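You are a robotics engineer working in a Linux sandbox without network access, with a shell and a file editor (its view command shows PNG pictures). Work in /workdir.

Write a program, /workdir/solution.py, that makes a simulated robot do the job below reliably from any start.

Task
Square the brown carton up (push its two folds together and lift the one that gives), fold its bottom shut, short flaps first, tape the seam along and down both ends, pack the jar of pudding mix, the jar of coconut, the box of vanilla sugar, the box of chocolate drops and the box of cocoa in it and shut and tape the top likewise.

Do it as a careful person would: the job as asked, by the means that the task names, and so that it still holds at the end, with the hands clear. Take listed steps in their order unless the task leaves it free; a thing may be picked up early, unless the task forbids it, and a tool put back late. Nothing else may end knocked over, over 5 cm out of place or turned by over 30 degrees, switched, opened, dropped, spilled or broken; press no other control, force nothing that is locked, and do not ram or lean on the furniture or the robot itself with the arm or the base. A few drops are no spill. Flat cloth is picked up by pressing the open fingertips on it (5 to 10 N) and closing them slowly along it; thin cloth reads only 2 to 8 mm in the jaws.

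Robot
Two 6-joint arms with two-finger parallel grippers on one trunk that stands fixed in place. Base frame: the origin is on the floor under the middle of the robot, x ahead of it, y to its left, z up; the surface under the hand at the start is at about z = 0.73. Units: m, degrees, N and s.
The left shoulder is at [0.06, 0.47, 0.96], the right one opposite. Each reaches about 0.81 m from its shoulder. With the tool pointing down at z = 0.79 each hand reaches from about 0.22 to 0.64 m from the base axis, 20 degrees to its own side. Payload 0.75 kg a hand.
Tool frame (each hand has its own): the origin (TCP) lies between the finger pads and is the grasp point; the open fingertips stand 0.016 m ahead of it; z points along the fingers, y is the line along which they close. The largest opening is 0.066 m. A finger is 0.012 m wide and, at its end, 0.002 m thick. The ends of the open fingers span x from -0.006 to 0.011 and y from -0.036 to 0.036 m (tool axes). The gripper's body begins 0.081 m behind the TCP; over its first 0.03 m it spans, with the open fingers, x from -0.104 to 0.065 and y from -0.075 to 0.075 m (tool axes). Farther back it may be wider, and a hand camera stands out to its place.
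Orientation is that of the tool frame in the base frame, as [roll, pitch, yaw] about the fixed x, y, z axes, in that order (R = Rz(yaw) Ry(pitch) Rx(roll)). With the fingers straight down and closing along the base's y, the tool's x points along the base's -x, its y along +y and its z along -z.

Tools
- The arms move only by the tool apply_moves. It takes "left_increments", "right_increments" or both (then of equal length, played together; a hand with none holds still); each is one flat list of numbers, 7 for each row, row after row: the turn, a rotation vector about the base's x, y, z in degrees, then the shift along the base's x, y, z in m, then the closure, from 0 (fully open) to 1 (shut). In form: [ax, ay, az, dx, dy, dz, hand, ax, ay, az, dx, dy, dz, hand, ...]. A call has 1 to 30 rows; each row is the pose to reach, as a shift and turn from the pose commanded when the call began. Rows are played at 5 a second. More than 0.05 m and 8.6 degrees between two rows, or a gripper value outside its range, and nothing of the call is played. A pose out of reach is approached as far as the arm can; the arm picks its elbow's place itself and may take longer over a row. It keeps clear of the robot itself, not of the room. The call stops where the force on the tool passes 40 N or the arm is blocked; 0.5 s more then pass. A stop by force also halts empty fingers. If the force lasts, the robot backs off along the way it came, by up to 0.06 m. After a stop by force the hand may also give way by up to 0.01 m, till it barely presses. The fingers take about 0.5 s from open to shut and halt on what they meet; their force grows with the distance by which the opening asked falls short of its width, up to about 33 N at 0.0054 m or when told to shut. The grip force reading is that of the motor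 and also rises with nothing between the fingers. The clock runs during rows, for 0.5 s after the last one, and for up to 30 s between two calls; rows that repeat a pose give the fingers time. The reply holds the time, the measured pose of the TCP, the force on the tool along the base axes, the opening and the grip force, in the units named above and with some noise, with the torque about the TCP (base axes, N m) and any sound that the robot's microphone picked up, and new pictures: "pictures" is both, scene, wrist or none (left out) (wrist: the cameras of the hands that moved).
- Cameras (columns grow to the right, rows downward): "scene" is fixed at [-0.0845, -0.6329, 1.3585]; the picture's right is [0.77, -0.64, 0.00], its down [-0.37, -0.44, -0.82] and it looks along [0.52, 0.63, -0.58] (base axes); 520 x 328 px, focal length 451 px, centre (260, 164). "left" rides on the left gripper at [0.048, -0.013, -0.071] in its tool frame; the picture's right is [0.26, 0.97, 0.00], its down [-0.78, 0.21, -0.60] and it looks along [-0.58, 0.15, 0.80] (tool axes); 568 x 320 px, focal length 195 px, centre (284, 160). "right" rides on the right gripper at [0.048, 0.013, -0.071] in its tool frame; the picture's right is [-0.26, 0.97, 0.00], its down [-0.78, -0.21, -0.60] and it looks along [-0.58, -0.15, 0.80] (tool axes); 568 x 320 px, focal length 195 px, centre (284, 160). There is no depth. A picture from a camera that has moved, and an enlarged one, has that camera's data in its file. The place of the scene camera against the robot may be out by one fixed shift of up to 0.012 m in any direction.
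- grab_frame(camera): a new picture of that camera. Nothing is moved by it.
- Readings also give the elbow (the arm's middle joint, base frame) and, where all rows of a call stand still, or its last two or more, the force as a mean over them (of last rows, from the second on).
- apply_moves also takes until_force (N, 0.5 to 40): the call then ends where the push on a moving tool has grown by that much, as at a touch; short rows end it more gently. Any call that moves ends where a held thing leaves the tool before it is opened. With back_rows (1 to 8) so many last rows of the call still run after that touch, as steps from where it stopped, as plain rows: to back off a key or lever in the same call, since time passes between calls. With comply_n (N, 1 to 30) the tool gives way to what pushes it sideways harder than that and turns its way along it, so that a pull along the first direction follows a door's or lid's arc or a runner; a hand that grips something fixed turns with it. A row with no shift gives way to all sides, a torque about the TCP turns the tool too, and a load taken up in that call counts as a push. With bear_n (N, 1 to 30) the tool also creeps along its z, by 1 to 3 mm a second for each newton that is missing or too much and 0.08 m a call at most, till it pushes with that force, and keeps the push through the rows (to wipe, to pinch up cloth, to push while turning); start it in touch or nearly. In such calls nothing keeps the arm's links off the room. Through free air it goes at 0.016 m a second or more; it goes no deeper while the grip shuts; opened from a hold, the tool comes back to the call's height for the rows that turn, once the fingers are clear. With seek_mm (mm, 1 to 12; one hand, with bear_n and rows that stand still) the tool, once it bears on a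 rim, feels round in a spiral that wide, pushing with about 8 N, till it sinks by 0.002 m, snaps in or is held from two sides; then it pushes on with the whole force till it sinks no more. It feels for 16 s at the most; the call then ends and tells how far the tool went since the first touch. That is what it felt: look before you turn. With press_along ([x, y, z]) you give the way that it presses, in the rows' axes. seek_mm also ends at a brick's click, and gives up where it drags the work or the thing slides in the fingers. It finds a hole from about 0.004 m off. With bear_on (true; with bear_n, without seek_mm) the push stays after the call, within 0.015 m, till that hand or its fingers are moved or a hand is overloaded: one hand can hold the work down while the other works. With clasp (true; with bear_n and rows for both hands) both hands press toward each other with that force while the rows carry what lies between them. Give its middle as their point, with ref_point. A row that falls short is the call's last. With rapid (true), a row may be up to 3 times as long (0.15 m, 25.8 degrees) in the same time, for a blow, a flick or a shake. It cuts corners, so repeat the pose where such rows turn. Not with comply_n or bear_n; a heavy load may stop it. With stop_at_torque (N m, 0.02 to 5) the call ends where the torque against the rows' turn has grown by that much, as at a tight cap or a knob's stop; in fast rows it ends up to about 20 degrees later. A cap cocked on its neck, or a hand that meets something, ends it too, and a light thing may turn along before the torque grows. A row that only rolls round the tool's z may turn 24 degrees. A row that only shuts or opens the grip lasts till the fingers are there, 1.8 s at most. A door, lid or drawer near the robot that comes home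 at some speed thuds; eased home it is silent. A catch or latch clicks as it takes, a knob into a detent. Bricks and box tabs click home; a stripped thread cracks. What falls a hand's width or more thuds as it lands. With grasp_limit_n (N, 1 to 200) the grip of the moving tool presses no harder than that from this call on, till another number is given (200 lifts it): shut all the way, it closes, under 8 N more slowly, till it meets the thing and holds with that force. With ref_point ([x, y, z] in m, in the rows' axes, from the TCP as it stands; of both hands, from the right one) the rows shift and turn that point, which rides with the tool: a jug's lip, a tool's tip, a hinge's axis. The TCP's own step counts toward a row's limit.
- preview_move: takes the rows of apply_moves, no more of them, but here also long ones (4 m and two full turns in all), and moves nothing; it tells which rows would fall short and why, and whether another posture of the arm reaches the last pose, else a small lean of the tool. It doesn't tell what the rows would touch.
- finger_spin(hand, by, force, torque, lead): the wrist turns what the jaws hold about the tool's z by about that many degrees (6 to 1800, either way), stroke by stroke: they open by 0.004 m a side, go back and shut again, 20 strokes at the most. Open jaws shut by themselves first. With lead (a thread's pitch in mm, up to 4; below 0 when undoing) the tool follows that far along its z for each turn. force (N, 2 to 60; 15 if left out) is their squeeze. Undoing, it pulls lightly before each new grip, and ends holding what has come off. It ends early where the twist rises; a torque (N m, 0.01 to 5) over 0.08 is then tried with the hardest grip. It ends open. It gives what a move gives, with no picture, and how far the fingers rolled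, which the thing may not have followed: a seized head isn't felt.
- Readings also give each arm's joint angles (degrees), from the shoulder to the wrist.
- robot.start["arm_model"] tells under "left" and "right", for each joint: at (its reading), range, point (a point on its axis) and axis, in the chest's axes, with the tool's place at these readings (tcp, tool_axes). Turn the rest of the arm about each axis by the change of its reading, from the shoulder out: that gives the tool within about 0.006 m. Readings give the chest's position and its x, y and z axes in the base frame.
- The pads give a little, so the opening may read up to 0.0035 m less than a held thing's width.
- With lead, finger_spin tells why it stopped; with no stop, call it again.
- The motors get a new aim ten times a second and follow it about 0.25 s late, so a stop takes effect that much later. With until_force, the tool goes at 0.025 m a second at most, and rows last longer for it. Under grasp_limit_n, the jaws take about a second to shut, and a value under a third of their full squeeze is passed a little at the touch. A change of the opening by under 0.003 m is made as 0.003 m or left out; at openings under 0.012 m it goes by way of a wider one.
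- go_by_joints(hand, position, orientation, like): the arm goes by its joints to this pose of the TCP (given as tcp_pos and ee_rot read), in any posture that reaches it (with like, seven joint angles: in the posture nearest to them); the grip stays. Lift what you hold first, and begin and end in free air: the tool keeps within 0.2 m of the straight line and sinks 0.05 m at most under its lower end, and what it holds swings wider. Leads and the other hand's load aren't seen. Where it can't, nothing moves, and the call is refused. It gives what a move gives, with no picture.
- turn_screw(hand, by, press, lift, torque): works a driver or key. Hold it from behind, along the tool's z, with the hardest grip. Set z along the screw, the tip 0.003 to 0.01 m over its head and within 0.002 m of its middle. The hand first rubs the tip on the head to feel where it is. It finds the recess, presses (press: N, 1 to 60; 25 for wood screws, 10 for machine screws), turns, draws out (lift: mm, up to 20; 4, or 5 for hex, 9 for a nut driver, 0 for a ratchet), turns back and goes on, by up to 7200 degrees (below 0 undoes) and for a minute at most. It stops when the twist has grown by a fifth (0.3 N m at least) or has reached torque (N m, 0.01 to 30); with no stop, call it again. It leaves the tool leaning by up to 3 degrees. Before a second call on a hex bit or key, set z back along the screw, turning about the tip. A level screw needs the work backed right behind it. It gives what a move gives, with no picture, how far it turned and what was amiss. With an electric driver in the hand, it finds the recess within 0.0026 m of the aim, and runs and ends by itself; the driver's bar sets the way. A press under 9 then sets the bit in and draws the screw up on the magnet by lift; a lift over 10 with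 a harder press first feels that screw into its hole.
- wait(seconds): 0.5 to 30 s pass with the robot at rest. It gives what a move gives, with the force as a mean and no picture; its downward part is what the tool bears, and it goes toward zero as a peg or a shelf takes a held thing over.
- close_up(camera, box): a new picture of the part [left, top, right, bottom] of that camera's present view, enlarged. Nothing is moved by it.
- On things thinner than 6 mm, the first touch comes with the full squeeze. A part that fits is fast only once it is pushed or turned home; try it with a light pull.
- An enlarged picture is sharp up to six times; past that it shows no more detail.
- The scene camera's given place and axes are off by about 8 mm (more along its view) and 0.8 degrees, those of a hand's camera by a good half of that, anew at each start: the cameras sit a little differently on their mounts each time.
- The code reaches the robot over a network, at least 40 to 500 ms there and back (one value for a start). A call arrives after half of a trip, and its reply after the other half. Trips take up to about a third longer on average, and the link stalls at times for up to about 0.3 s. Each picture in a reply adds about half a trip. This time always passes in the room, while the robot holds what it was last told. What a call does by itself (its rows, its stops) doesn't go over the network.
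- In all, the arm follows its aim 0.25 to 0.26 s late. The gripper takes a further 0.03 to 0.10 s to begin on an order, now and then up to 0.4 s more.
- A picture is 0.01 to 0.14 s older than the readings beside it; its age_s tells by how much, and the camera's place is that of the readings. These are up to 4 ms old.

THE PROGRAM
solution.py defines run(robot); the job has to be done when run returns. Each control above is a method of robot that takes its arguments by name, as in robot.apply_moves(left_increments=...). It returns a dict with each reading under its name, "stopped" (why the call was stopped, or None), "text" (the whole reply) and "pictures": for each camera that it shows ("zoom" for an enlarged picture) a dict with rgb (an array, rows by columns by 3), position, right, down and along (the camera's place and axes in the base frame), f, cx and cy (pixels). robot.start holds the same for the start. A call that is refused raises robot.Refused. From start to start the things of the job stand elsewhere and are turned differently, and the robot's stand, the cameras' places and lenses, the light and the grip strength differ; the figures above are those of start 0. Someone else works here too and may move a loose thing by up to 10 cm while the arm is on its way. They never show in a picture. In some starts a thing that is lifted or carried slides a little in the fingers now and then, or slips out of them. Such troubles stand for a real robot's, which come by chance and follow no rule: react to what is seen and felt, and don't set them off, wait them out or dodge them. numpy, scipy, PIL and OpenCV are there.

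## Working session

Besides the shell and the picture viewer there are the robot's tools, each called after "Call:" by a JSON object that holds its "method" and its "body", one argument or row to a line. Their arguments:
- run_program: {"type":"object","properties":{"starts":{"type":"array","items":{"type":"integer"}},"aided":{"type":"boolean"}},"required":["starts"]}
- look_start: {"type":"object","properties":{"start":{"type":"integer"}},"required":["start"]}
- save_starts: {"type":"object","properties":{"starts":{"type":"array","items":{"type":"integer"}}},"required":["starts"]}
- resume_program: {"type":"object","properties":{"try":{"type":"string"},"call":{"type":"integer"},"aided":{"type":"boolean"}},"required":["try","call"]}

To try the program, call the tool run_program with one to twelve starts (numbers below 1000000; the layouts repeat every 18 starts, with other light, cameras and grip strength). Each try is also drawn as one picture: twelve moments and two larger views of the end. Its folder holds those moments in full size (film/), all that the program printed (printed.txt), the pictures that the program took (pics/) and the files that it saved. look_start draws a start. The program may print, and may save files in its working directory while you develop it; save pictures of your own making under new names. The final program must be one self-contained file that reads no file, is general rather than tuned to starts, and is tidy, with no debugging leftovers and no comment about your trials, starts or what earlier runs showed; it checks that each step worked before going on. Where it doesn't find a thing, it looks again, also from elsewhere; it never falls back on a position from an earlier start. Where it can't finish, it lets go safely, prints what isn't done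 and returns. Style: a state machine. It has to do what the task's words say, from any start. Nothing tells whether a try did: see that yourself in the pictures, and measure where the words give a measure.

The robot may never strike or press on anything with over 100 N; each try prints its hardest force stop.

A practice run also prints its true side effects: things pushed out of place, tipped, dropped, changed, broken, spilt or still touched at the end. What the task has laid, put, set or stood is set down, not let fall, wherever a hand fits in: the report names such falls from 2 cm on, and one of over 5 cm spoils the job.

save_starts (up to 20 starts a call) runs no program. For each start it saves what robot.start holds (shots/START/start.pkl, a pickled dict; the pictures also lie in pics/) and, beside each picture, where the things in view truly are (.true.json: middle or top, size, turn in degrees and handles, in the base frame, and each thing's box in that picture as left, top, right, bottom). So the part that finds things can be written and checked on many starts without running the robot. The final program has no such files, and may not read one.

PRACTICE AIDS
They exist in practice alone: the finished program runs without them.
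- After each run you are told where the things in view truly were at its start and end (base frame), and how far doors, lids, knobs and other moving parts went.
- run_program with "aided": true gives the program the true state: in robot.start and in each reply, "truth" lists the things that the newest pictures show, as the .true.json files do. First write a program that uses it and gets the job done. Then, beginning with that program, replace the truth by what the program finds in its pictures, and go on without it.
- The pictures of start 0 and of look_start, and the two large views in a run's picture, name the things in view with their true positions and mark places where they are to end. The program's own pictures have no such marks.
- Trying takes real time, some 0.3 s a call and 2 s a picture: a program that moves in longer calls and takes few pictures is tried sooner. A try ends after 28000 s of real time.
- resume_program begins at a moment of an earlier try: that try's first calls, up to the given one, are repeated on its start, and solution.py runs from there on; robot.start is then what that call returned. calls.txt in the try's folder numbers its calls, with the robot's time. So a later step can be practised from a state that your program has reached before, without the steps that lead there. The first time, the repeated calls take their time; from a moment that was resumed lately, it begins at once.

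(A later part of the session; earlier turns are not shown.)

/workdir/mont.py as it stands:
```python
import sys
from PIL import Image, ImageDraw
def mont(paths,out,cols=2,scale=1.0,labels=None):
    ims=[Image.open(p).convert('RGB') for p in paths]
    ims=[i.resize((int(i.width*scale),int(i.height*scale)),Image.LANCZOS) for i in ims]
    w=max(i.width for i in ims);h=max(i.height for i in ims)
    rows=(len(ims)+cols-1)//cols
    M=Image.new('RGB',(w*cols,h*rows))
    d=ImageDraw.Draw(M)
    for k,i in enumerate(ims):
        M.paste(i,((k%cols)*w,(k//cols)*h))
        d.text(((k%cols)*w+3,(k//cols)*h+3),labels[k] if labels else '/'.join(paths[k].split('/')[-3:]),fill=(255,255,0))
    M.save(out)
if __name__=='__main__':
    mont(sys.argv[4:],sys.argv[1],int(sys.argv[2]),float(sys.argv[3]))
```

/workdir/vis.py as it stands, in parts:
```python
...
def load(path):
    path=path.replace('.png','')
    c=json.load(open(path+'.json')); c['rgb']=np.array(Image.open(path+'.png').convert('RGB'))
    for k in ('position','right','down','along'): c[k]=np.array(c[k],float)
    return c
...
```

Call:
{"method": "run_program", "body": {
  "starts": [2],
  "aided": true
}}

```text
start 2: the program ran to its end; ended at 120 s after 117 calls; force stops 1, the hardest at 40 N; side effects: none; picture: runs/032_start2/film.png
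truly, at the start (base frame, m): jar of pudding mix middle [0.364, 0.154, 0.763], turned 10.0 degrees; brown carton inside top [0.43, -0.065, 0.808], turned -90.0 degrees; jar of coconut middle [0.508, 0.354, 0.763], turned 98.0 degrees; box of vanilla sugar middle [0.673, 0.207, 0.748], turned -110.0 degrees; box of chocolate drops middle [0.559, 0.189, 0.749], turned 48.0 degrees; box of cocoa middle [0.37, 0.32, 0.761], turned -13.0 degrees; brown carton front bottom flap middle [0.386, -0.065, 0.732], turned to 0.0 degrees (shut 90.0, open 0.0); brown carton left bottom flap middle [0.39, -0.03, 0.738], turned to 0.0 degrees (shut 90.0, open 0.0); brown carton back bottom flap middle [0.386, -0.215, 0.741], turned to 0.0 degrees (shut 90.0, open 0.0); brown carton left wall middle [0.475, -0.03, 0.738], turned to 2.0 degrees (shut 90.0, open 0.0); brown carton back wall middle [0.475, -0.215, 0.741], turned to 178.0 degrees (shut 90.0, open 0.0); brown carton left top flap middle [0.56, -0.03, 0.738], turned to 0.0 degrees (shut 90.0, open 0.0); brown carton front top flap middle [0.564, -0.065, 0.732], turned to 0.0 degrees (shut 90.0, open 0.0); brown carton back top flap middle [0.564, -0.215, 0.741], turned to 0.0 degrees (shut 90.0, open 0.0)
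truly, at the end (base frame, m): jar of pudding mix middle [0.362, 0.161, 0.763], turned 8.0 degrees; brown carton inside top [0.428, 0.031, 0.809], turned -87.0 degrees; jar of coconut middle [0.508, 0.354, 0.763], turned 98.0 degrees; box of vanilla sugar middle [0.673, 0.207, 0.748], turned -110.0 degrees; box of chocolate drops middle [0.559, 0.19, 0.749], turned 48.0 degrees; box of cocoa middle [0.37, 0.32, 0.761], turned -13.0 degrees; brown carton left wall middle [0.47, 0.069, 0.739], turned to 2.0 degrees (shut 90.0, open 0.0); brown carton right wall middle [0.483, -0.151, 0.734], turned to 2.0 degrees (shut 90.0, open 0.0); brown carton left top flap middle [0.555, 0.073, 0.739], turned to 0.0 degrees (shut 90.0, open 0.0); brown carton back wall middle [0.481, -0.116, 0.741], turned to 178.0 degrees (shut 90.0, open 0.0); brown carton left bottom flap middle [0.385, 0.064, 0.739], turned to 0.0 degrees (shut 90.0, open 0.0); brown carton front top flap middle [0.561, 0.039, 0.732], turned to 0.0 degrees (shut 90.0, open 0.0); brown carton back top flap middle [0.57, -0.111, 0.741], turned to 0.0 degrees (shut 90.0, open 0.0); brown carton back bottom flap middle [0.392, -0.121, 0.741], turned to 0.0 degrees (shut 90.0, open 0.0); brown carton front bottom flap middle [0.383, 0.028, 0.732], turned to 0.0 degrees (shut 90.0, open 0.0); red tape gun middle [0.528, -0.479, 0.759], turned 8.0 degrees
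truly, parts that move: brown carton front bottom flap turns from 90 (shut) to 0 (open) degrees: 0 at the start, 0 to 0 on the way, 0 at the end; brown carton left bottom flap turns from 90 (shut) to 0 (open) degrees: 0 at the start, 0 to 0 on the way, 0 at the end; brown carton back bottom flap turns from 90 (shut) to 0 (open) degrees: 0 at the start, 0 to 0 on the way, 0 at the end; brown carton left wall turns from 90 (shut) to 0 (open) degrees: 2 at the start, 2 to 2 on the way, 2 at the end; brown carton back wall turns from 90 (shut) to 0 (open) degrees: 178 at the start, 178 to 178 on the way, 178 at the end; brown carton left top flap turns from 90 (shut) to 0 (open) degrees: 0 at the start, 0 to 0 on the way, 0 at the end; brown carton front top flap turns from 90 (shut) to 0 (open) degrees: 0 at the start, 0 to 0 on the way, 0 at the end; brown carton back top flap turns from 90 (shut) to 0 (open) degrees: 0 at the start, 0 to 0 on the way, 0 at the end
STOP stopped in row 7 (right hand): the force on the tool passed its limit at 40 N (the readings are from after the stop); the commanded pose is now the me
h 0.0065 dz 0.0432 real 0.0107 0.0121 L 0.007 0.059 [-10.6   9.    5.5] [-11.6  -1.9   5.2] 2.0 [ 6.7 -2.1 16.6 -0.5 -1.6  0.1] [ 4.7 -1.6  5.6 -0.1 -1.2 -0.5]
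   lift [-9.3  7.4  5.6] [10.5  1.2 -9.4] 2.0
h 0.005 dz 0.0014 real 0.0082 0.0102 L 0.0002 0.059 [-11.1   9.4   6.3] [-4.8 -1.8  5.4] 2.0 [ 6.8 -2.4 16.6 -0.8 -1.6  0.3] [ 5.  -0.4  5.2  0.1 -1.3 -0.4]
   lift [-9.2  7.9  6. ] [ 12.3   0.8 -10.2] 2.0
h 0.008 dz 0.0004 real 0.0093 0.0126 L 0.0004 0.059 [-6.8  6.6  5.5] [-8.5 -2.2  6. ] 2.0 [ 5.7 -2.  16.3 -0.4 -1.7 -0. ] [ 3.4  0.3  4.6  0.1 -0.6 -0.3]
   lift [-7.3  5.5  4.7] [ 10.4   2.  -10. ] 2.0
h 0.0035 dz 0.0004 real 0.007 0.0079 L 0.0009 0.059 [-10.    6.5   5.6] [-12.2  -5.    6.5] 2.0 [ 5.7 -1.  17.  -0.6 -1.8 -0. ] [ 2.4 -2.2  4.4 -0.  -0.3 -0.3]
   lift [-8.4  5.7  5.8] [ 10.8   2.1 -11.4] 2.0
h 0.0095 dz 0.0005 real 0.0114 0.0147 L 0.0001 0.059 [-9.6  6.2  4.7] [-9.4 -4.5  6.1] 2.0 [ 5.5 -3.1 16.1 -0.5 -1.4 -0.1] [ 2.5 -0.7  5.2  0.  -0.6 -0. ]
   lift [-7.   5.3  4.5] [ 13.1   4.2 -10.7] 2.0
```

```bash
cd /workdir; ls; cat base.py
```

```text
__pycache__
base.py
kin.py
last.sh
mont.py
out.sh
pics
rig.py
runs
shots
solution.py
start0
view
vis.py
import numpy as np, json, pickle
from scipy.spatial.transform import Rotation as Rot
np.set_printoptions(precision=4,suppress=True,linewidth=200)
def rotv(v): return Rot.from_rotvec(np.radians(np.asarray(v,float))).as_matrix()
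def rvec(R): return np.degrees(Rot.from_matrix(R).as_rotvec())
def rpy(a): return Rot.from_euler('xyz',a,degrees=True).as_matrix()
def Rz(a): return rotv([0,0,a])
def Ry(a): return rotv([0,a,0])
def Rx(a): return rotv([a,0,0])
DOWN=np.diag([-1.,1,-1])
def unit(v): v=np.asarray(v,float); return v/np.linalg.norm(v)
def frame(z,y):
    z=unit(z); y=np.asarray(y,float); y=unit(y-z*(y@z)); return np.column_stack([np.cross(y,z),y,z])
class Bot:
    def __init__(s,robot):
        s.r=robot; s.last=robot.start; s.cmd={}; s.grip={'left':0.,'right':0.}; s.log=[]
        for h in ('left','right'): s.cmd[h]=s.pose(h)
    def pose(s,h): return np.array(s.last[h+'_tcp_pos'],float),rpy(s.last[h+'_ee_rot'])
    def take(s,r):
        s.last={**s.last,**r}; return r
    def path(s,h,wps,step=0.03,turn=6):
        p,R=s.cmd[h]; g=s.grip[h]; out=[]
        for w in wps:
            q=np.array(w[0],float) if w[0] is not None else p; Q=w[1] if w[1] is not None else R; g2=w[2] if len(w)>2 else g
            rv=rvec(Q@R.T); n=max(1,int(np.ceil(max(np.linalg.norm(q-p)/step,np.linalg.norm(rv)/turn))))
            for i in range(1,n+1): out.append((p+(q-p)*i/n,rotv(rv*i/n)@R,g2))
            p,R,g=q,Q,g2
        return out
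    def play(s,rows,**kw):
        n=max(len(v) for v in rows.values())
        rows={h:v+[v[-1]]*(n-len(v)) for h,v in rows.items()}
        pics=kw.pop('pictures','none')
        for a in range(0,n,30):
            args={}
            for h,v in rows.items():
                p0,R0=s.cmd[h]
                args[h+'_increments']=[float(x) for p,R,g in v[a:a+30] for x in (*rvec(R@R0.T),*(p-p0),g)]
            r=s.take(s.r.apply_moves(**args,pictures=pics if a+30>=n else 'none',**kw))
            for h,v in rows.items():
                p,R,g=v[a:a+30][-1]; s.cmd[h]=(p,R); s.grip[h]=g
            if r['stopped']:
                print('STOP',r['stopped'])
                for h in rows: s.cmd[h]=s.pose(h)
                break
        return r
    def move(s,h,wps,step=0.03,turn=6,**kw): return s.play({h:s.path(h,wps,step,turn)},**kw)
    def show(s,h,tag=''):
        p,R=s.pose(h); c,C=s.cmd[h]
        print(tag,h,'t',s.last['clock'],'p',p,'err',p-c,np.round(rvec(R@C.T),1),'F',s.last[h+'_wrist_force'],'op',s.last[h+'_opening'],'q',s.last[h+'_joint angles'])
def tr(r,pat='carton',short=True):
    out=[]
    for t in r.get('truth',[]):
        if pat in t['name'] and 'inside' not in t['name'] and 'leaflet' not in t['name']:
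            n=''.join(w[0] if w not in('back','bottom') else w[:2] for w in t['name'].replace('brown carton','').split()) or 'C'
            out.append(f"{n}={t['now']:.1f}" if 'now' in t else f"{n}:{t['centre']} yaw {t.get('yaw')} tilt {t.get('tilt')}")
    return ' '.join(sorted(out))
def thing(r,name):
    for t in r.get('truth',[]):
        if t['name']==name: return t
CAM={'left':np.array([0.048,-0.013,-0.071]),'right':np.array([0.048,0.013,-0.071])}
def zoom(robot,cam,pic,P,half):
    d=np.asarray(P)-pic['position']; z=d@pic['along']; u=pic['cx']+pic['f']*(d@pic['right'])/z; v=pic['cy']+pic['f']*(d@pic['down'])/z
    h=half*pic['f']/z; H,W=pic['rgb'].shape[:2]
    box=[int(max(0,u-h*1.6)),int(max(0,v-h)),int(min(W,u+h*1.6)),int(min(H,v+h))]
    try: return robot.close_up(camera=cam,box=box)
    except robot.Refused as e: print(e)
def aim(h,tgt,yaw,el,dist):
    a=Rz(yaw)@np.array([np.cos(np.radians(el)),0,-np.sin(np.radians(el))])
    R=Rz(yaw)@Ry(-(90-el)+15)@DOWN
    return tgt-a*dist-R@CAM[h],R
sn=lambda a:np.sin(np.radians(a)); cs=lambda a:np.cos(np.radians(a))
```

```bash
cd /workdir; cat kin.py; cat rig.py; cat solution.py; cat out.sh last.sh; cat vis.py
```

```text
from base import *
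LU,OFF,LF,LT=0.305941,11.3099,0.3,0.1997
LIM=np.array([[-175,175],[-104,70],[2,178],[-175,175],[-105,126],[-175,175]],float)
SG={'left':-1,'right':1}
SH={'left':np.array([0.06,0.47,0.96]),'right':np.array([0.06,-0.47,0.96])}
T0=np.array([[0,0,1],[0,1,0],[-1,0,0]],float)   # tool axes in the last link's axes
def fk(h,q,full=False):
    s=SG[h]; R=Rz(s*q[0]); e=SH[h]+R@Ry(q[1]+OFF)@[0,0,LU]
    R=R@Ry(q[1]+q[2]-90); w=e+R@[LF,0,0]
    R=R@Rx(s*q[3])@Ry(q[4])@Rx(s*q[5]); p=w+R@[LT,0,0]
    return (p,R@T0,e,w) if full else (p,R@T0)
def ik(h,p,R,near=None,flip=None):
    s=SG[h]; w=np.asarray(p)-R[:,2]*LT-SH[h]; r=np.hypot(w[0],w[1]); d=np.linalg.norm(w)
    if d>LU+LF-1e-4: return None
    hd=np.degrees(np.arctan2(w[1],w[0]))
    a=np.degrees(np.arccos((LU**2+d*d-LF**2)/(2*LU*d))); b=np.degrees(np.arccos((LU**2+LF**2-d*d)/(2*LU*LF)))
    q2=np.degrees(np.arctan2(r,w[2]))-a-OFF; q3=180-b+OFF
    M=(Rz(hd)@Ry(q2+q3-90)).T@R@T0.T
    q5=np.degrees(np.arccos(np.clip(M[0,0],-1,1))); q4=np.degrees(np.arctan2(M[1,0],-M[2,0])); q6=np.degrees(np.arctan2(M[0,1],M[0,2]))
    wrap=lambda a:(a+180)%360-180
    c=[np.array([s*hd,q2,q3,s*q4,q5,s*q6]),np.array([s*hd,q2,q3,wrap(s*q4+180),-q5,wrap(s*q6+180)])]
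    if flip is not None: return c[flip]
    if near is None: return min(c,key=lambda q:abs(q[3]))
    for q in c: q[[3,5]]=near[[3,5]]+wrap(q[[3,5]]-near[[3,5]])
    return min(c,key=lambda q:np.abs(q-near).sum())
def margin(q): return -99 if q is None else float(min((q-LIM[:,0]).min(),(LIM[:,1]-q).min()))
def q6(r,h): q=r[h+'_joint angles']; return np.array([q[0],q[1],*q[3:]])
class KBot(Bot):
    def play(s,rows,**kw):
        for h,v in rows.items():
            q=q6(s.last,h); worst=(99,None)
            for p,R,g in v:
                n=ik(h,p,R,q)
                if margin(n)<worst[0]: worst=(margin(n),n,p)
                if n is not None: q=n
            if worst[0]<2: print('MARGIN',h,worst)
        r=Bot.play(s,rows,**kw)
        for h in rows:
            e=np.linalg.norm(s.pose(h)[0]-s.cmd[h][0])
            if e>0.025: print('FAR',h,s.pose(h)[0]-s.cmd[h][0],r['text'][:300])
        return r
def tip(p,R,g=1): return (p-R@[0.002,0,0.016],R,g)
def jac(h,q):
    p,R=fk(h,q); J=np.zeros((6,6))
    for j in range(6):
        d=np.array(q,float); d[j]+=0.01; p2,R2=fk(h,d)
        J[:3,j]=(p2-p)/np.radians(0.01); J[3:,j]=rvec(R2@R.T)/0.01
    return J
def rot(axis,deg):
    c,s=np.cos(np.radians(deg)),np.sin(np.radians(deg)); i,j=(axis+1)%3,(axis+2)%3
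    M=np.eye(3); M[i,i]=M[j,j]=c; M[j,i]=s; M[i,j]=-s; return M
def chain(h,q):
    s=SG[h]; R1=rot(2,s*q[0]); e=SH[h]+R1@rot(1,q[1]+OFF)[:,2]*LU
    R3=R1@rot(1,q[1]+q[2]-90); w=e+R3[:,0]*LF; R4=R3@rot(0,s*q[3]); R6=R4@rot(1,q[4])@rot(0,s*q[5]); p=w+R6[:,0]*LT
    ax=np.array([[0,0,s],R1[:,1],R1[:,1],s*R3[:,0],R4[:,1],s*R6[:,0]]); arm=p-np.array([SH[h],SH[h],e,w,w,w])
    return p,R6@T0,np.vstack([np.cross(ax,arm).T*np.radians(1000),ax.T]),e,w
def follow(h,p,R,q0):
    """joints for the pose, near q0; the forearm roll is damped near the wrist singularity"""
    q=ik(h,p,R,q0)
    if q is None or (abs(q[3]-q0[3])<12 and abs(q[4])>3): return q
    q=q0.copy(); D=np.diag([0,0,0,0.12,0,0])
    for _ in range(6):
        p1,R1,J,_,_=chain(h,q)
        q=q+np.linalg.lstsq(np.vstack([J,D]),np.r_[(p-p1)*1000,rvec(R@R1.T),D@(q0-q)],rcond=None)[0]
    return q
from kin import *
L,R_='left','right'
PLAY=np.array([0.2,0.9,0.5,0.33,0.38,0.3]); SAG=np.array([0,1.2,0.2,0,0.1,0])
Z=np.array([0,0,1.])
class Arm:
    def __init__(s,h,r):
        s.h=h; s.grip=0.; s.bias=-SAG.copy(); s.sync(r)
    def sync(s,r):
        s.q=q6(r,s.h); s.sent=(np.array(r[s.h+'_tcp_pos']),rpy(r[s.h+'_ee_rot'])); s.way=np.zeros(6); s.p,s.R=s.sent
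    def aim(s,q):
        s.way=np.clip(s.way+(q-s.q)/0.15,-1,1); s.q=q
        return fk(s.h,q+s.way*PLAY+s.bias)
class Rig:
    def __init__(s,robot):
        s.r=robot; s.last=dict(robot.start); s.arm={h:Arm(h,robot.start) for h in SG}; s.pics={}
    def take(s,r):
        s.last.update(r); s.pics.update(r.get('pictures') or {}); return r
    def pose(s,h): return np.array(s.last[h+'_tcp_pos'],float),rpy(s.last[h+'_ee_rot'])
    def force(s,h): return np.array(s.last[h+'_wrist_force'])
    def jump(s,h,p,R,flip=None,q=None):
        a=s.arm[h]
        if q is None: q=ik(h,p,R,a.q if flip is None else None,flip)
        if margin(q)<2: print('JUMP MARGIN',h,q)
        e=Rot.from_matrix(R).as_euler('xyz',degrees=True)
        r=s.take(s.r.go_by_joints(hand=h,position=[float(x) for x in p],orientation=[float(x) for x in e],like=[float(x) for x in (q[0],q[1],0,*q[2:])]))
        if r['stopped']: print('STOP',r['stopped']); a.sync(r); return r
        a.q=q6(r,h); a.way=np.zeros(6); a.sent=a.p,a.R=np.array(p,float),R
        return r
    def send(s,rows,pictures='none',**kw):
        n=len(next(iter(rows.values())))
        for k in range(0,n,30):
            args={}
            for h,v in rows.items():
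                p0,R0=s.arm[h].sent
                args[h+'_increments']=[float(x) for p,R,g in v[k:k+30] for x in (*rvec(R@R0.T),*(p-p0),g)]
            r=s.take(s.r.apply_moves(**args,pictures=pictures if k+30>=n else 'none',**kw))
            for h,v in rows.items(): s.arm[h].sent=v[k:k+30][-1][:2]
            if 'as far as the arm can' in r['text']:
                print('SHORT',r['text'].split('as far as the arm can')[1][:160]); r['stopped']=r['stopped'] or 'short'
            if r['stopped']:
                print('STOP',r['stopped'][:150])
                for h in rows: s.arm[h].sync(r)
                break
        return r
    def go(s,*keys,step=0.025,turn=5,fine=0,**kw):
        """keys: dicts hand -> (p,R[,grip])"""
        hands=[h for h in SG if any(h in k for k in keys)]; rows={h:[] for h in hands}; low=99
        for key in keys:
            ends={}; n=key.get('rows',1)
            for h in hands:
                a=s.arm[h]; w=key.get(h,(None,None))
                p=a.p if w[0] is None else np.array(w[0],float); R=a.R if w[1] is None else w[1]
                if len(w)>2: a.grip=w[2]
                rv=rvec(R@a.R.T); ends[h]=(a.p,a.R,p-a.p,rv); a.p,a.R=p,R
                n=max(n,int(np.ceil(max(np.linalg.norm(ends[h][2])/key.get('step',step),np.linalg.norm(rv)/turn))))
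            for i in range(1,n+1):
                for h in hands:
                    a=s.arm[h]; p0,R0,dp,rv=ends[h]; p,R=p0+dp*i/n,rotv(rv*i/n)@R0
                    q=follow(h,p,R,a.q)
                    if margin(q)<min(low,2): low=margin(q); bad=(h,q,p)
                    rows[h].append((*(a.aim(q) if q is not None else (p,R)),a.grip))
        if low<2: print('MARGIN',bad)
        r=s.send(rows,**({**kw,'pictures':'none'} if fine else kw))
        for i in range(fine):
            if r['stopped']: break
            r=s.trim(hands,pictures=kw.get('pictures','none') if i==fine-1 else 'none')
        for h in hands:
            if np.linalg.norm(s.pose(h)[0]-s.arm[h].p)>0.025: print('FAR',h,s.pose(h)[0]-s.arm[h].p,r['text'][-300:])
        return r
    def swing(s,goals,speed=1.0,**kw):
        """goals: hand -> list of joint vectors"""
        rows={}
        for h,qs in goals.items():
            a=s.arm[h]; rows[h]=[]
            for q in qs:
                q0=a.q; T=[fk(h,q0+(q-q0)*t) for t in np.linspace(0,1,11)]
                d=max(max(np.linalg.norm(x[0]-y[0])/0.03,np.linalg.norm(rvec(x[1]@y[1].T))/6) for x,y in zip(T,T[1:]))*10
                n=int(np.ceil(max(d,np.abs(q-q0).max()/10,1)/speed))
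                rows[h]+=[(*a.aim(q0+(q-q0)*i/n),a.grip) for i in range(1,n+1)]
            a.p,a.R=fk(h,a.q)
        n=max(len(v) for v in rows.values())
        r=s.send({h:v+v[-1:]*(n-len(v)) for h,v in rows.items()},**kw)
        for h in goals:
            if np.abs(q6(r,h)-s.arm[h].q).max()>6: print('SWING OFF',h,q6(r,h),s.arm[h].q)
        return r
    def trim(s,hands,**kw):
        rows={}
        for h in hands:
            a=s.arm[h]; e=np.clip(a.q-q6(s.last,h),-2,2)
            a.bias=a.bias+e*0.6; a.way=np.clip(a.way+np.where(np.abs(e)>0.15,np.sign(e),0),-1,1)
            rows[h]=[(*a.aim(a.q),a.grip)]
        return s.send(rows,**kw)
    def err(s,h):
        p,R=s.pose(h); return np.r_[(p-s.arm[h].p)*1000,rvec(R@s.arm[h].R.T)].round(1)
    def look(s,cam): return s.take(s.r.grab_frame(camera=cam))
import sys; sys.path.insert(0,'/workdir')
from rig import *
def run(robot):
    b=Rig(robot); r=robot.start
    def fr(r):
        t=thing(r,'brown carton inside'); G=Rz(t['yaw']+90); return np.array([*t['top'][:2],0.73])+0.045*G[:,0],*G.T
    C,u,v,z=fr(r)
    RL=frame(-v*sn(45)-z*cs(45),v); RR=frame(v*sn(45)-z*cs(45),v)
    b.jump(L,*tip(C+v*0.125+z*0.1,RL)[:2]); b.jump(R_,*tip(C-v*0.28+z*0.1,RR)[:2])
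    for hr in (0.0065,0.005,0.008,0.0035,0.0095):
        C,u,v,z=fr(b.look('scene'))
        pl=C+v*0.118; pr=C-v*0.275
        b.go({L:tip(pl+z*0.015,RL),R_:tip(pr+z*0.015,RR)},{L:tip(pl-z*0.005,RL),R_:tip(pr-z*0.005,RR),'step':0.005})
        z0=b.pose(R_)[0][2]; zl=b.pose(L)[0][2]; dz=z0-tip(pr,RR)[0][2]
        pr=pr+z*(hr+dz)
        b.go({L:tip(pl-v*0.014-z*0.003,RL),R_:tip(pr+v*0.008,RR),'step':0.004},fine=0)
        b.trim([R_]); 
        b.go({R_:tip(pr+v*0.016,RR)},step=0.003); z1=b.pose(R_)[0][2]
        for d in np.arange(0.020,0.06,0.003):
            r=b.go({R_:tip(pr+v*d,RR),L:tip(pl-v*(0.014+(d-0.02)*0.5)-z*0.003,RL)})
            if r['stopped'] or np.linalg.norm(b.force(L))>34 or np.linalg.norm(b.force(R_))>34: break
        r=b.look('scene')
        print('h',hr,'dz',round(dz,4),'real',round(z1-z0,4),round(b.pose(R_)[0][2]-z0,4),'L',round(b.pose(L)[0][2]-zl,4),round(d,3),b.force(L),b.force(R_),tr(r).split('lw=')[-1][:4],b.err(L),b.err(R_))
        b.go({R_:tip(pr+v*(d+0.001)+z*0.02,RR)},step=0.003); r=b.look('scene')
        print('   lift',b.force(L),b.force(R_),tr(r).split('lw=')[-1][:4])
        w=thing(r,'brown carton left wall') or thing(r,'brown carton back wall')
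        if 4<w['now']<176: break
        b.go({R_:tip(pr+v*0.02,RR),L:tip(pl-v*0.012,RL)},{R_:tip(pr,RR),L:tip(pl+z*0.005,RL)},{R_:tip(pr+z*0.02,RR),L:tip(pl+z*0.02,RL)},step=0.006)
cut -c1-${2:-220} $(ls -d /workdir/runs/* | tail -1)/printed.txt | tail -${1:-60}
ls -d runs/* | tail -1
import numpy as np, json, cv2
from PIL import Image, ImageDraw
def load(path):
    path=path.replace('.png','')
    c=json.load(open(path+'.json')); c['rgb']=np.array(Image.open(path+'.png').convert('RGB'))
    for k in ('position','right','down','along'): c[k]=np.array(c[k],float)
    return c
def proj(c,P):
    d=np.asarray(P,float)-c['position']; z=d@c['along']
    return np.stack([c['cx']+c['f']*(d@c['right'])/z,c['cy']+c['f']*(d@c['down'])/z],-1)
def ray(c,u,v): 
    d=c['along']+c['right']*(u-c['cx'])/c['f']+c['down']*(v-c['cy'])/c['f']; return d/np.linalg.norm(d)
def hit(c,u,v,z):
    d=ray(c,u,v); return c['position']+d*(z-c['position'][2])/d[2]
def ortho(c,o,ex,ey,xr,yr,res=0.0005,grid=0.01,gain=1.0):
    xs=np.arange(xr[0],xr[1],res); ys=np.arange(yr[1],yr[0],-res)
    X,Y=np.meshgrid(xs,ys); P=np.asarray(o)+X[...,None]*np.asarray(ex)+Y[...,None]*np.asarray(ey)
    uv=proj(c,P).astype(np.float32)-0.5
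    im=cv2.remap(c['rgb'],uv[...,0],uv[...,1],cv2.INTER_CUBIC)
    im=Image.fromarray(np.clip(im*gain,0,255).astype(np.uint8)); d=ImageDraw.Draw(im,'RGBA')
    if grid:
        for x in np.arange(np.ceil(xr[0]/grid),xr[1]/grid)*grid:
            u=(x-xr[0])/res; m=round(x/grid)%5==0; d.line([u,0,u,im.height],fill=(0,255,255,110 if m else 40))
            if m: d.text((u+2,2),'%.0f'%(x*1000),fill=(255,255,0))
        for y in np.arange(np.ceil(yr[0]/grid),yr[1]/grid)*grid:
            v=(yr[1]-y)/res; m=round(y/grid)%5==0; d.line([0,v,im.width,v],fill=(0,255,255,110 if m else 40))
            if m: d.text((2,v+2),'%.0f'%(y*1000),fill=(255,255,0))
    return im
```

```bash
cd /workdir; ls shots/2 shots/2/* | head -30; cat shots/2/pics/000_scene.true.json 2>/dev/null | python3 -c "
import json,sys
d=json.load(sys.stdin)
for t in (d if isinstance(d,list) else d.get('things',d)): print(t)
" | cut -c1-420; ls runs
```

```text
shots/2/start.pkl

shots/2:
pics
start.pkl

shots/2/pics:
000_left.json
000_left.png
000_left.true.json
000_right.json
000_right.png
000_right.true.json
000_scene.json
000_scene.png
000_scene.true.json
{'name': 'jar of pudding mix', 'centre': [0.364, 0.154, 0.763], 'size': [0.054, 0.054, 0.066], 'yaw': 10.0, 'tilt': 0, 'foot_top_z': [0.73, 0.796]}
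{'name': 'brown carton inside', 'top': [0.43, -0.065, 0.808], 'size': [0.208, 0.138], 'yaw': -90.0}
{'name': 'jar of coconut', 'centre': [0.508, 0.354, 0.763], 'size': [0.054, 0.054, 0.066], 'yaw': 98.0, 'tilt': 0, 'foot_top_z': [0.73, 0.796], 'box': [155, 219, 177, 241]}
{'name': 'box of vanilla sugar', 'centre': [0.673, 0.207, 0.748], 'size': [0.07, 0.04, 0.036], 'yaw': -110.0, 'tilt': 0, 'foot_top_z': [0.73, 0.766], 'box': [163, 152, 189, 173]}
{'name': 'box of chocolate drops', 'centre': [0.559, 0.189, 0.749], 'size': [0.08, 0.045, 0.038], 'yaw': 48.0, 'tilt': 0, 'foot_top_z': [0.73, 0.768], 'box': [188, 177, 216, 196]}
{'name': 'box of cocoa', 'centre': [0.37, 0.32, 0.761], 'size': [0.052, 0.045, 0.062], 'yaw': -13.0, 'tilt': 0, 'foot_top_z': [0.73, 0.792], 'box': [190, 247, 214, 273]}
{'name': 'brown carton front bottom flap', 'centre': [0.386, -0.065, 0.732], 'handles': [[0.356, -0.029, 0.732]], 'moves': 'turns', 'axis': [0.0, 1.0, 0.0], 'pivot': [0.424, -0.065, 0.732], 'now': 0.0, 'shut_open': [90.0, 0.0], 'box': [280, 165, 334, 211]}
{'name': 'brown carton left bottom flap', 'centre': [0.39, -0.03, 0.738], 'handles': [[0.36, -0.054, 0.739]], 'moves': 'turns', 'axis': [0.0, -1.0, 0.03], 'pivot': [0.428, -0.03, 0.738], 'now': 0.0, 'shut_open': [90.0, 0.0], 'box': [276, 165, 316, 210]}
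{'name': 'brown carton back bottom flap', 'centre': [0.386, -0.215, 0.741], 'handles': [[0.356, -0.251, 0.741]], 'moves': 'turns', 'axis': [0.0, -1.0, 0.0], 'pivot': [0.424, -0.215, 0.741], 'now': 0.0, 'shut_open': [90.0, 0.0], 'box': [303, 138, 369, 182]}
{'name': 'brown carton left wall', 'centre': [0.475, -0.03, 0.738], 'moves': 'turns', 'axis': [-1.0, 0.0, 0.0], 'pivot': [0.475, -0.105, 0.739], 'now': 2.0, 'shut_open': [90.0, 0.0], 'box': [246, 143, 302, 190]}
{'name': 'brown carton back wall', 'centre': [0.475, -0.215, 0.741], 'moves': 'turns', 'axis': [-1.0, 0.0, 0.0], 'pivot': [0.475, -0.325, 0.739], 'now': 178.0, 'shut_open': [90.0, 0.0], 'box': [282, 105, 338, 165]}
{'name': 'brown carton left top flap', 'centre': [0.56, -0.03, 0.738], 'handles': [[0.59, -0.03, 0.738]], 'moves': 'turns', 'axis': [0.0, 1.0, -0.03], 'pivot': [0.522, -0.03, 0.738], 'now': 0.0, 'shut_open': [90.0, 0.0], 'box': [233, 127, 282, 169]}
{'name': 'brown carton front top flap', 'centre': [0.564, -0.065, 0.732], 'handles': [[0.594, -0.065, 0.732]], 'moves': 'turns', 'axis': [0.0, -1.0, 0.0], 'pivot': [0.526, -0.065, 0.732], 'now': 0.0, 'shut_open': [90.0, 0.0], 'box': [232, 126, 282, 167]}
{'name': 'brown carton back top flap', 'centre': [0.564, -0.215, 0.741], 'handles': [[0.594, -0.215, 0.741]], 'moves': 'turns', 'axis': [0.0, 1.0, 0.0], 'pivot': [0.526, -0.215, 0.741], 'now': 0.0, 'shut_open': [90.0, 0.0], 'box': [269, 90, 332, 141]}
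002_start6
003_start8
004_start10
005_start4
006_start4
007_start4
008_start4
009_start4
010_start16
011_start16
012_start16
013_start16
014_start2
015_start2
016_start16
017_start2
018_start2
019_start2
020_start2
021_start2
022_start2
023_start2
024_start2
024_start7
025_start7
026_start2
027_start2
028_start2
029_start2
030_start2
031_start2
032_start2
```

Call:
{"method": "look_start", "body": {
  "start": 2
}}

```text
clock: 0.0
left_tcp_pos: [0.3038, 0.1819, 1.0836]
left_ee_rot: [179.6, -0.4, 179.9]
left_wrist_force: [-0.5, 0.6, -0.9]
left_torque: [-0.05, -0.04, 0.04]
left_opening: 0.0659
left_grasp_force: 0.1
left_joint angles: [49.7, 4.1, 0.0, 80.5, 0.1, 96.1, 49.6]
left_elbow: [0.112, 0.4079, 1.255]
right_tcp_pos: [0.3364, -0.1096, 0.997]
right_ee_rot: [-179.5, -0.4, -179.9]
right_wrist_force: [0.5, -0.5, -0.1]
right_torque: [0.0, -0.05, 0.0]
right_opening: 0.0659
right_grasp_force: 0.1
right_joint angles: [52.5, 19.8, 0.0, 75.1, 0.0, 85.8, 52.4]
right_elbow: [0.156, -0.3451, 1.2219]
chest position: [0.0, -0.0, 0.9599]
chest axes: [[1.0, 0.0, 0.0], [0.0, 1.0, 0.0], [0.0, 0.0, 1.0]]
pictures: runs/033_start2/pics/000_scene.png, runs/033_start2/pics/000_right.png, runs/033_start2/pics/000_left.png
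```

```bash
cd /workdir; python3 mont.py view/a.png 2 1.6 runs/033_start2/pics/000_scene.png runs/033_start2/pics/000_right.png runs/033_start2/pics/000_left.png shots/2/pics/000_scene.png; cat shots/2/pics/000_right.true.json | python3 -c "
import json,sys
d=json.load(sys.stdin)
for t in (d if isinstance(d,list) else d.get('things',d)): print(t)
" | cut -c1-330 | grep -v -e jar -e 'box of'
```

```text
{'name': 'brown carton inside', 'top': [0.43, -0.065, 0.808], 'size': [0.208, 0.138], 'yaw': -90.0}
{'name': 'brown carton front bottom flap', 'centre': [0.386, -0.065, 0.732], 'handles': [[0.356, -0.029, 0.732]], 'moves': 'turns', 'axis': [0.0, 1.0, 0.0], 'pivot': [0.424, -0.065, 0.732], 'now': 0.0, 'shut_open': [90.0, 0.0], 'box': [248, 35, 388, 111]}
{'name': 'brown carton left bottom flap', 'centre': [0.39, -0.03, 0.738], 'handles': [[0.36, -0.054, 0.739]], 'moves': 'turns', 'axis': [0.0, -1.0, 0.03], 'pivot': [0.428, -0.03, 0.738], 'now': 0.0, 'shut_open': [90.0, 0.0], 'box': [291, 38, 389, 114]}
{'name': 'brown carton back bottom flap', 'centre': [0.386, -0.215, 0.741], 'handles': [[0.356, -0.251, 0.741]], 'moves': 'turns', 'axis': [0.0, -1.0, 0.0], 'pivot': [0.424, -0.215, 0.741], 'now': 0.0, 'shut_open': [90.0, 0.0], 'box': [166, 67, 298, 141]}
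{'name': 'brown carton left wall', 'centre': [0.475, -0.03, 0.738], 'moves': 'turns', 'axis': [-1.0, 0.0, 0.0], 'pivot': [0.475, -0.105, 0.739], 'now': 2.0, 'shut_open': [90.0, 0.0], 'box': [301, 89, 390, 157]}
{'name': 'brown carton back wall', 'centre': [0.475, -0.215, 0.741], 'moves': 'turns', 'axis': [-1.0, 0.0, 0.0], 'pivot': [0.475, -0.325, 0.739], 'now': 178.0, 'shut_open': [90.0, 0.0], 'box': [189, 112, 312, 181]}
{'name': 'brown carton left top flap', 'centre': [0.56, -0.03, 0.738], 'handles': [[0.59, -0.03, 0.738]], 'moves': 'turns', 'axis': [0.0, 1.0, -0.03], 'pivot': [0.522, -0.03, 0.738], 'now': 0.0, 'shut_open': [90.0, 0.0], 'box': [313, 146, 371, 184]}
{'name': 'brown carton front top flap', 'centre': [0.564, -0.065, 0.732], 'handles': [[0.594, -0.065, 0.732]], 'moves': 'turns', 'axis': [0.0, -1.0, 0.0], 'pivot': [0.526, -0.065, 0.732], 'now': 0.0, 'shut_open': [90.0, 0.0], 'box': [311, 157, 319, 183]}
{'name': 'brown carton back top flap', 'centre': [0.564, -0.215, 0.741], 'handles': [[0.594, -0.215, 0.741]], 'moves': 'turns', 'axis': [0.0, 1.0, 0.0], 'pivot': [0.526, -0.215, 0.741], 'now': 0.0, 'shut_open': [90.0, 0.0], 'box': [216, 160, 317, 203]}
```

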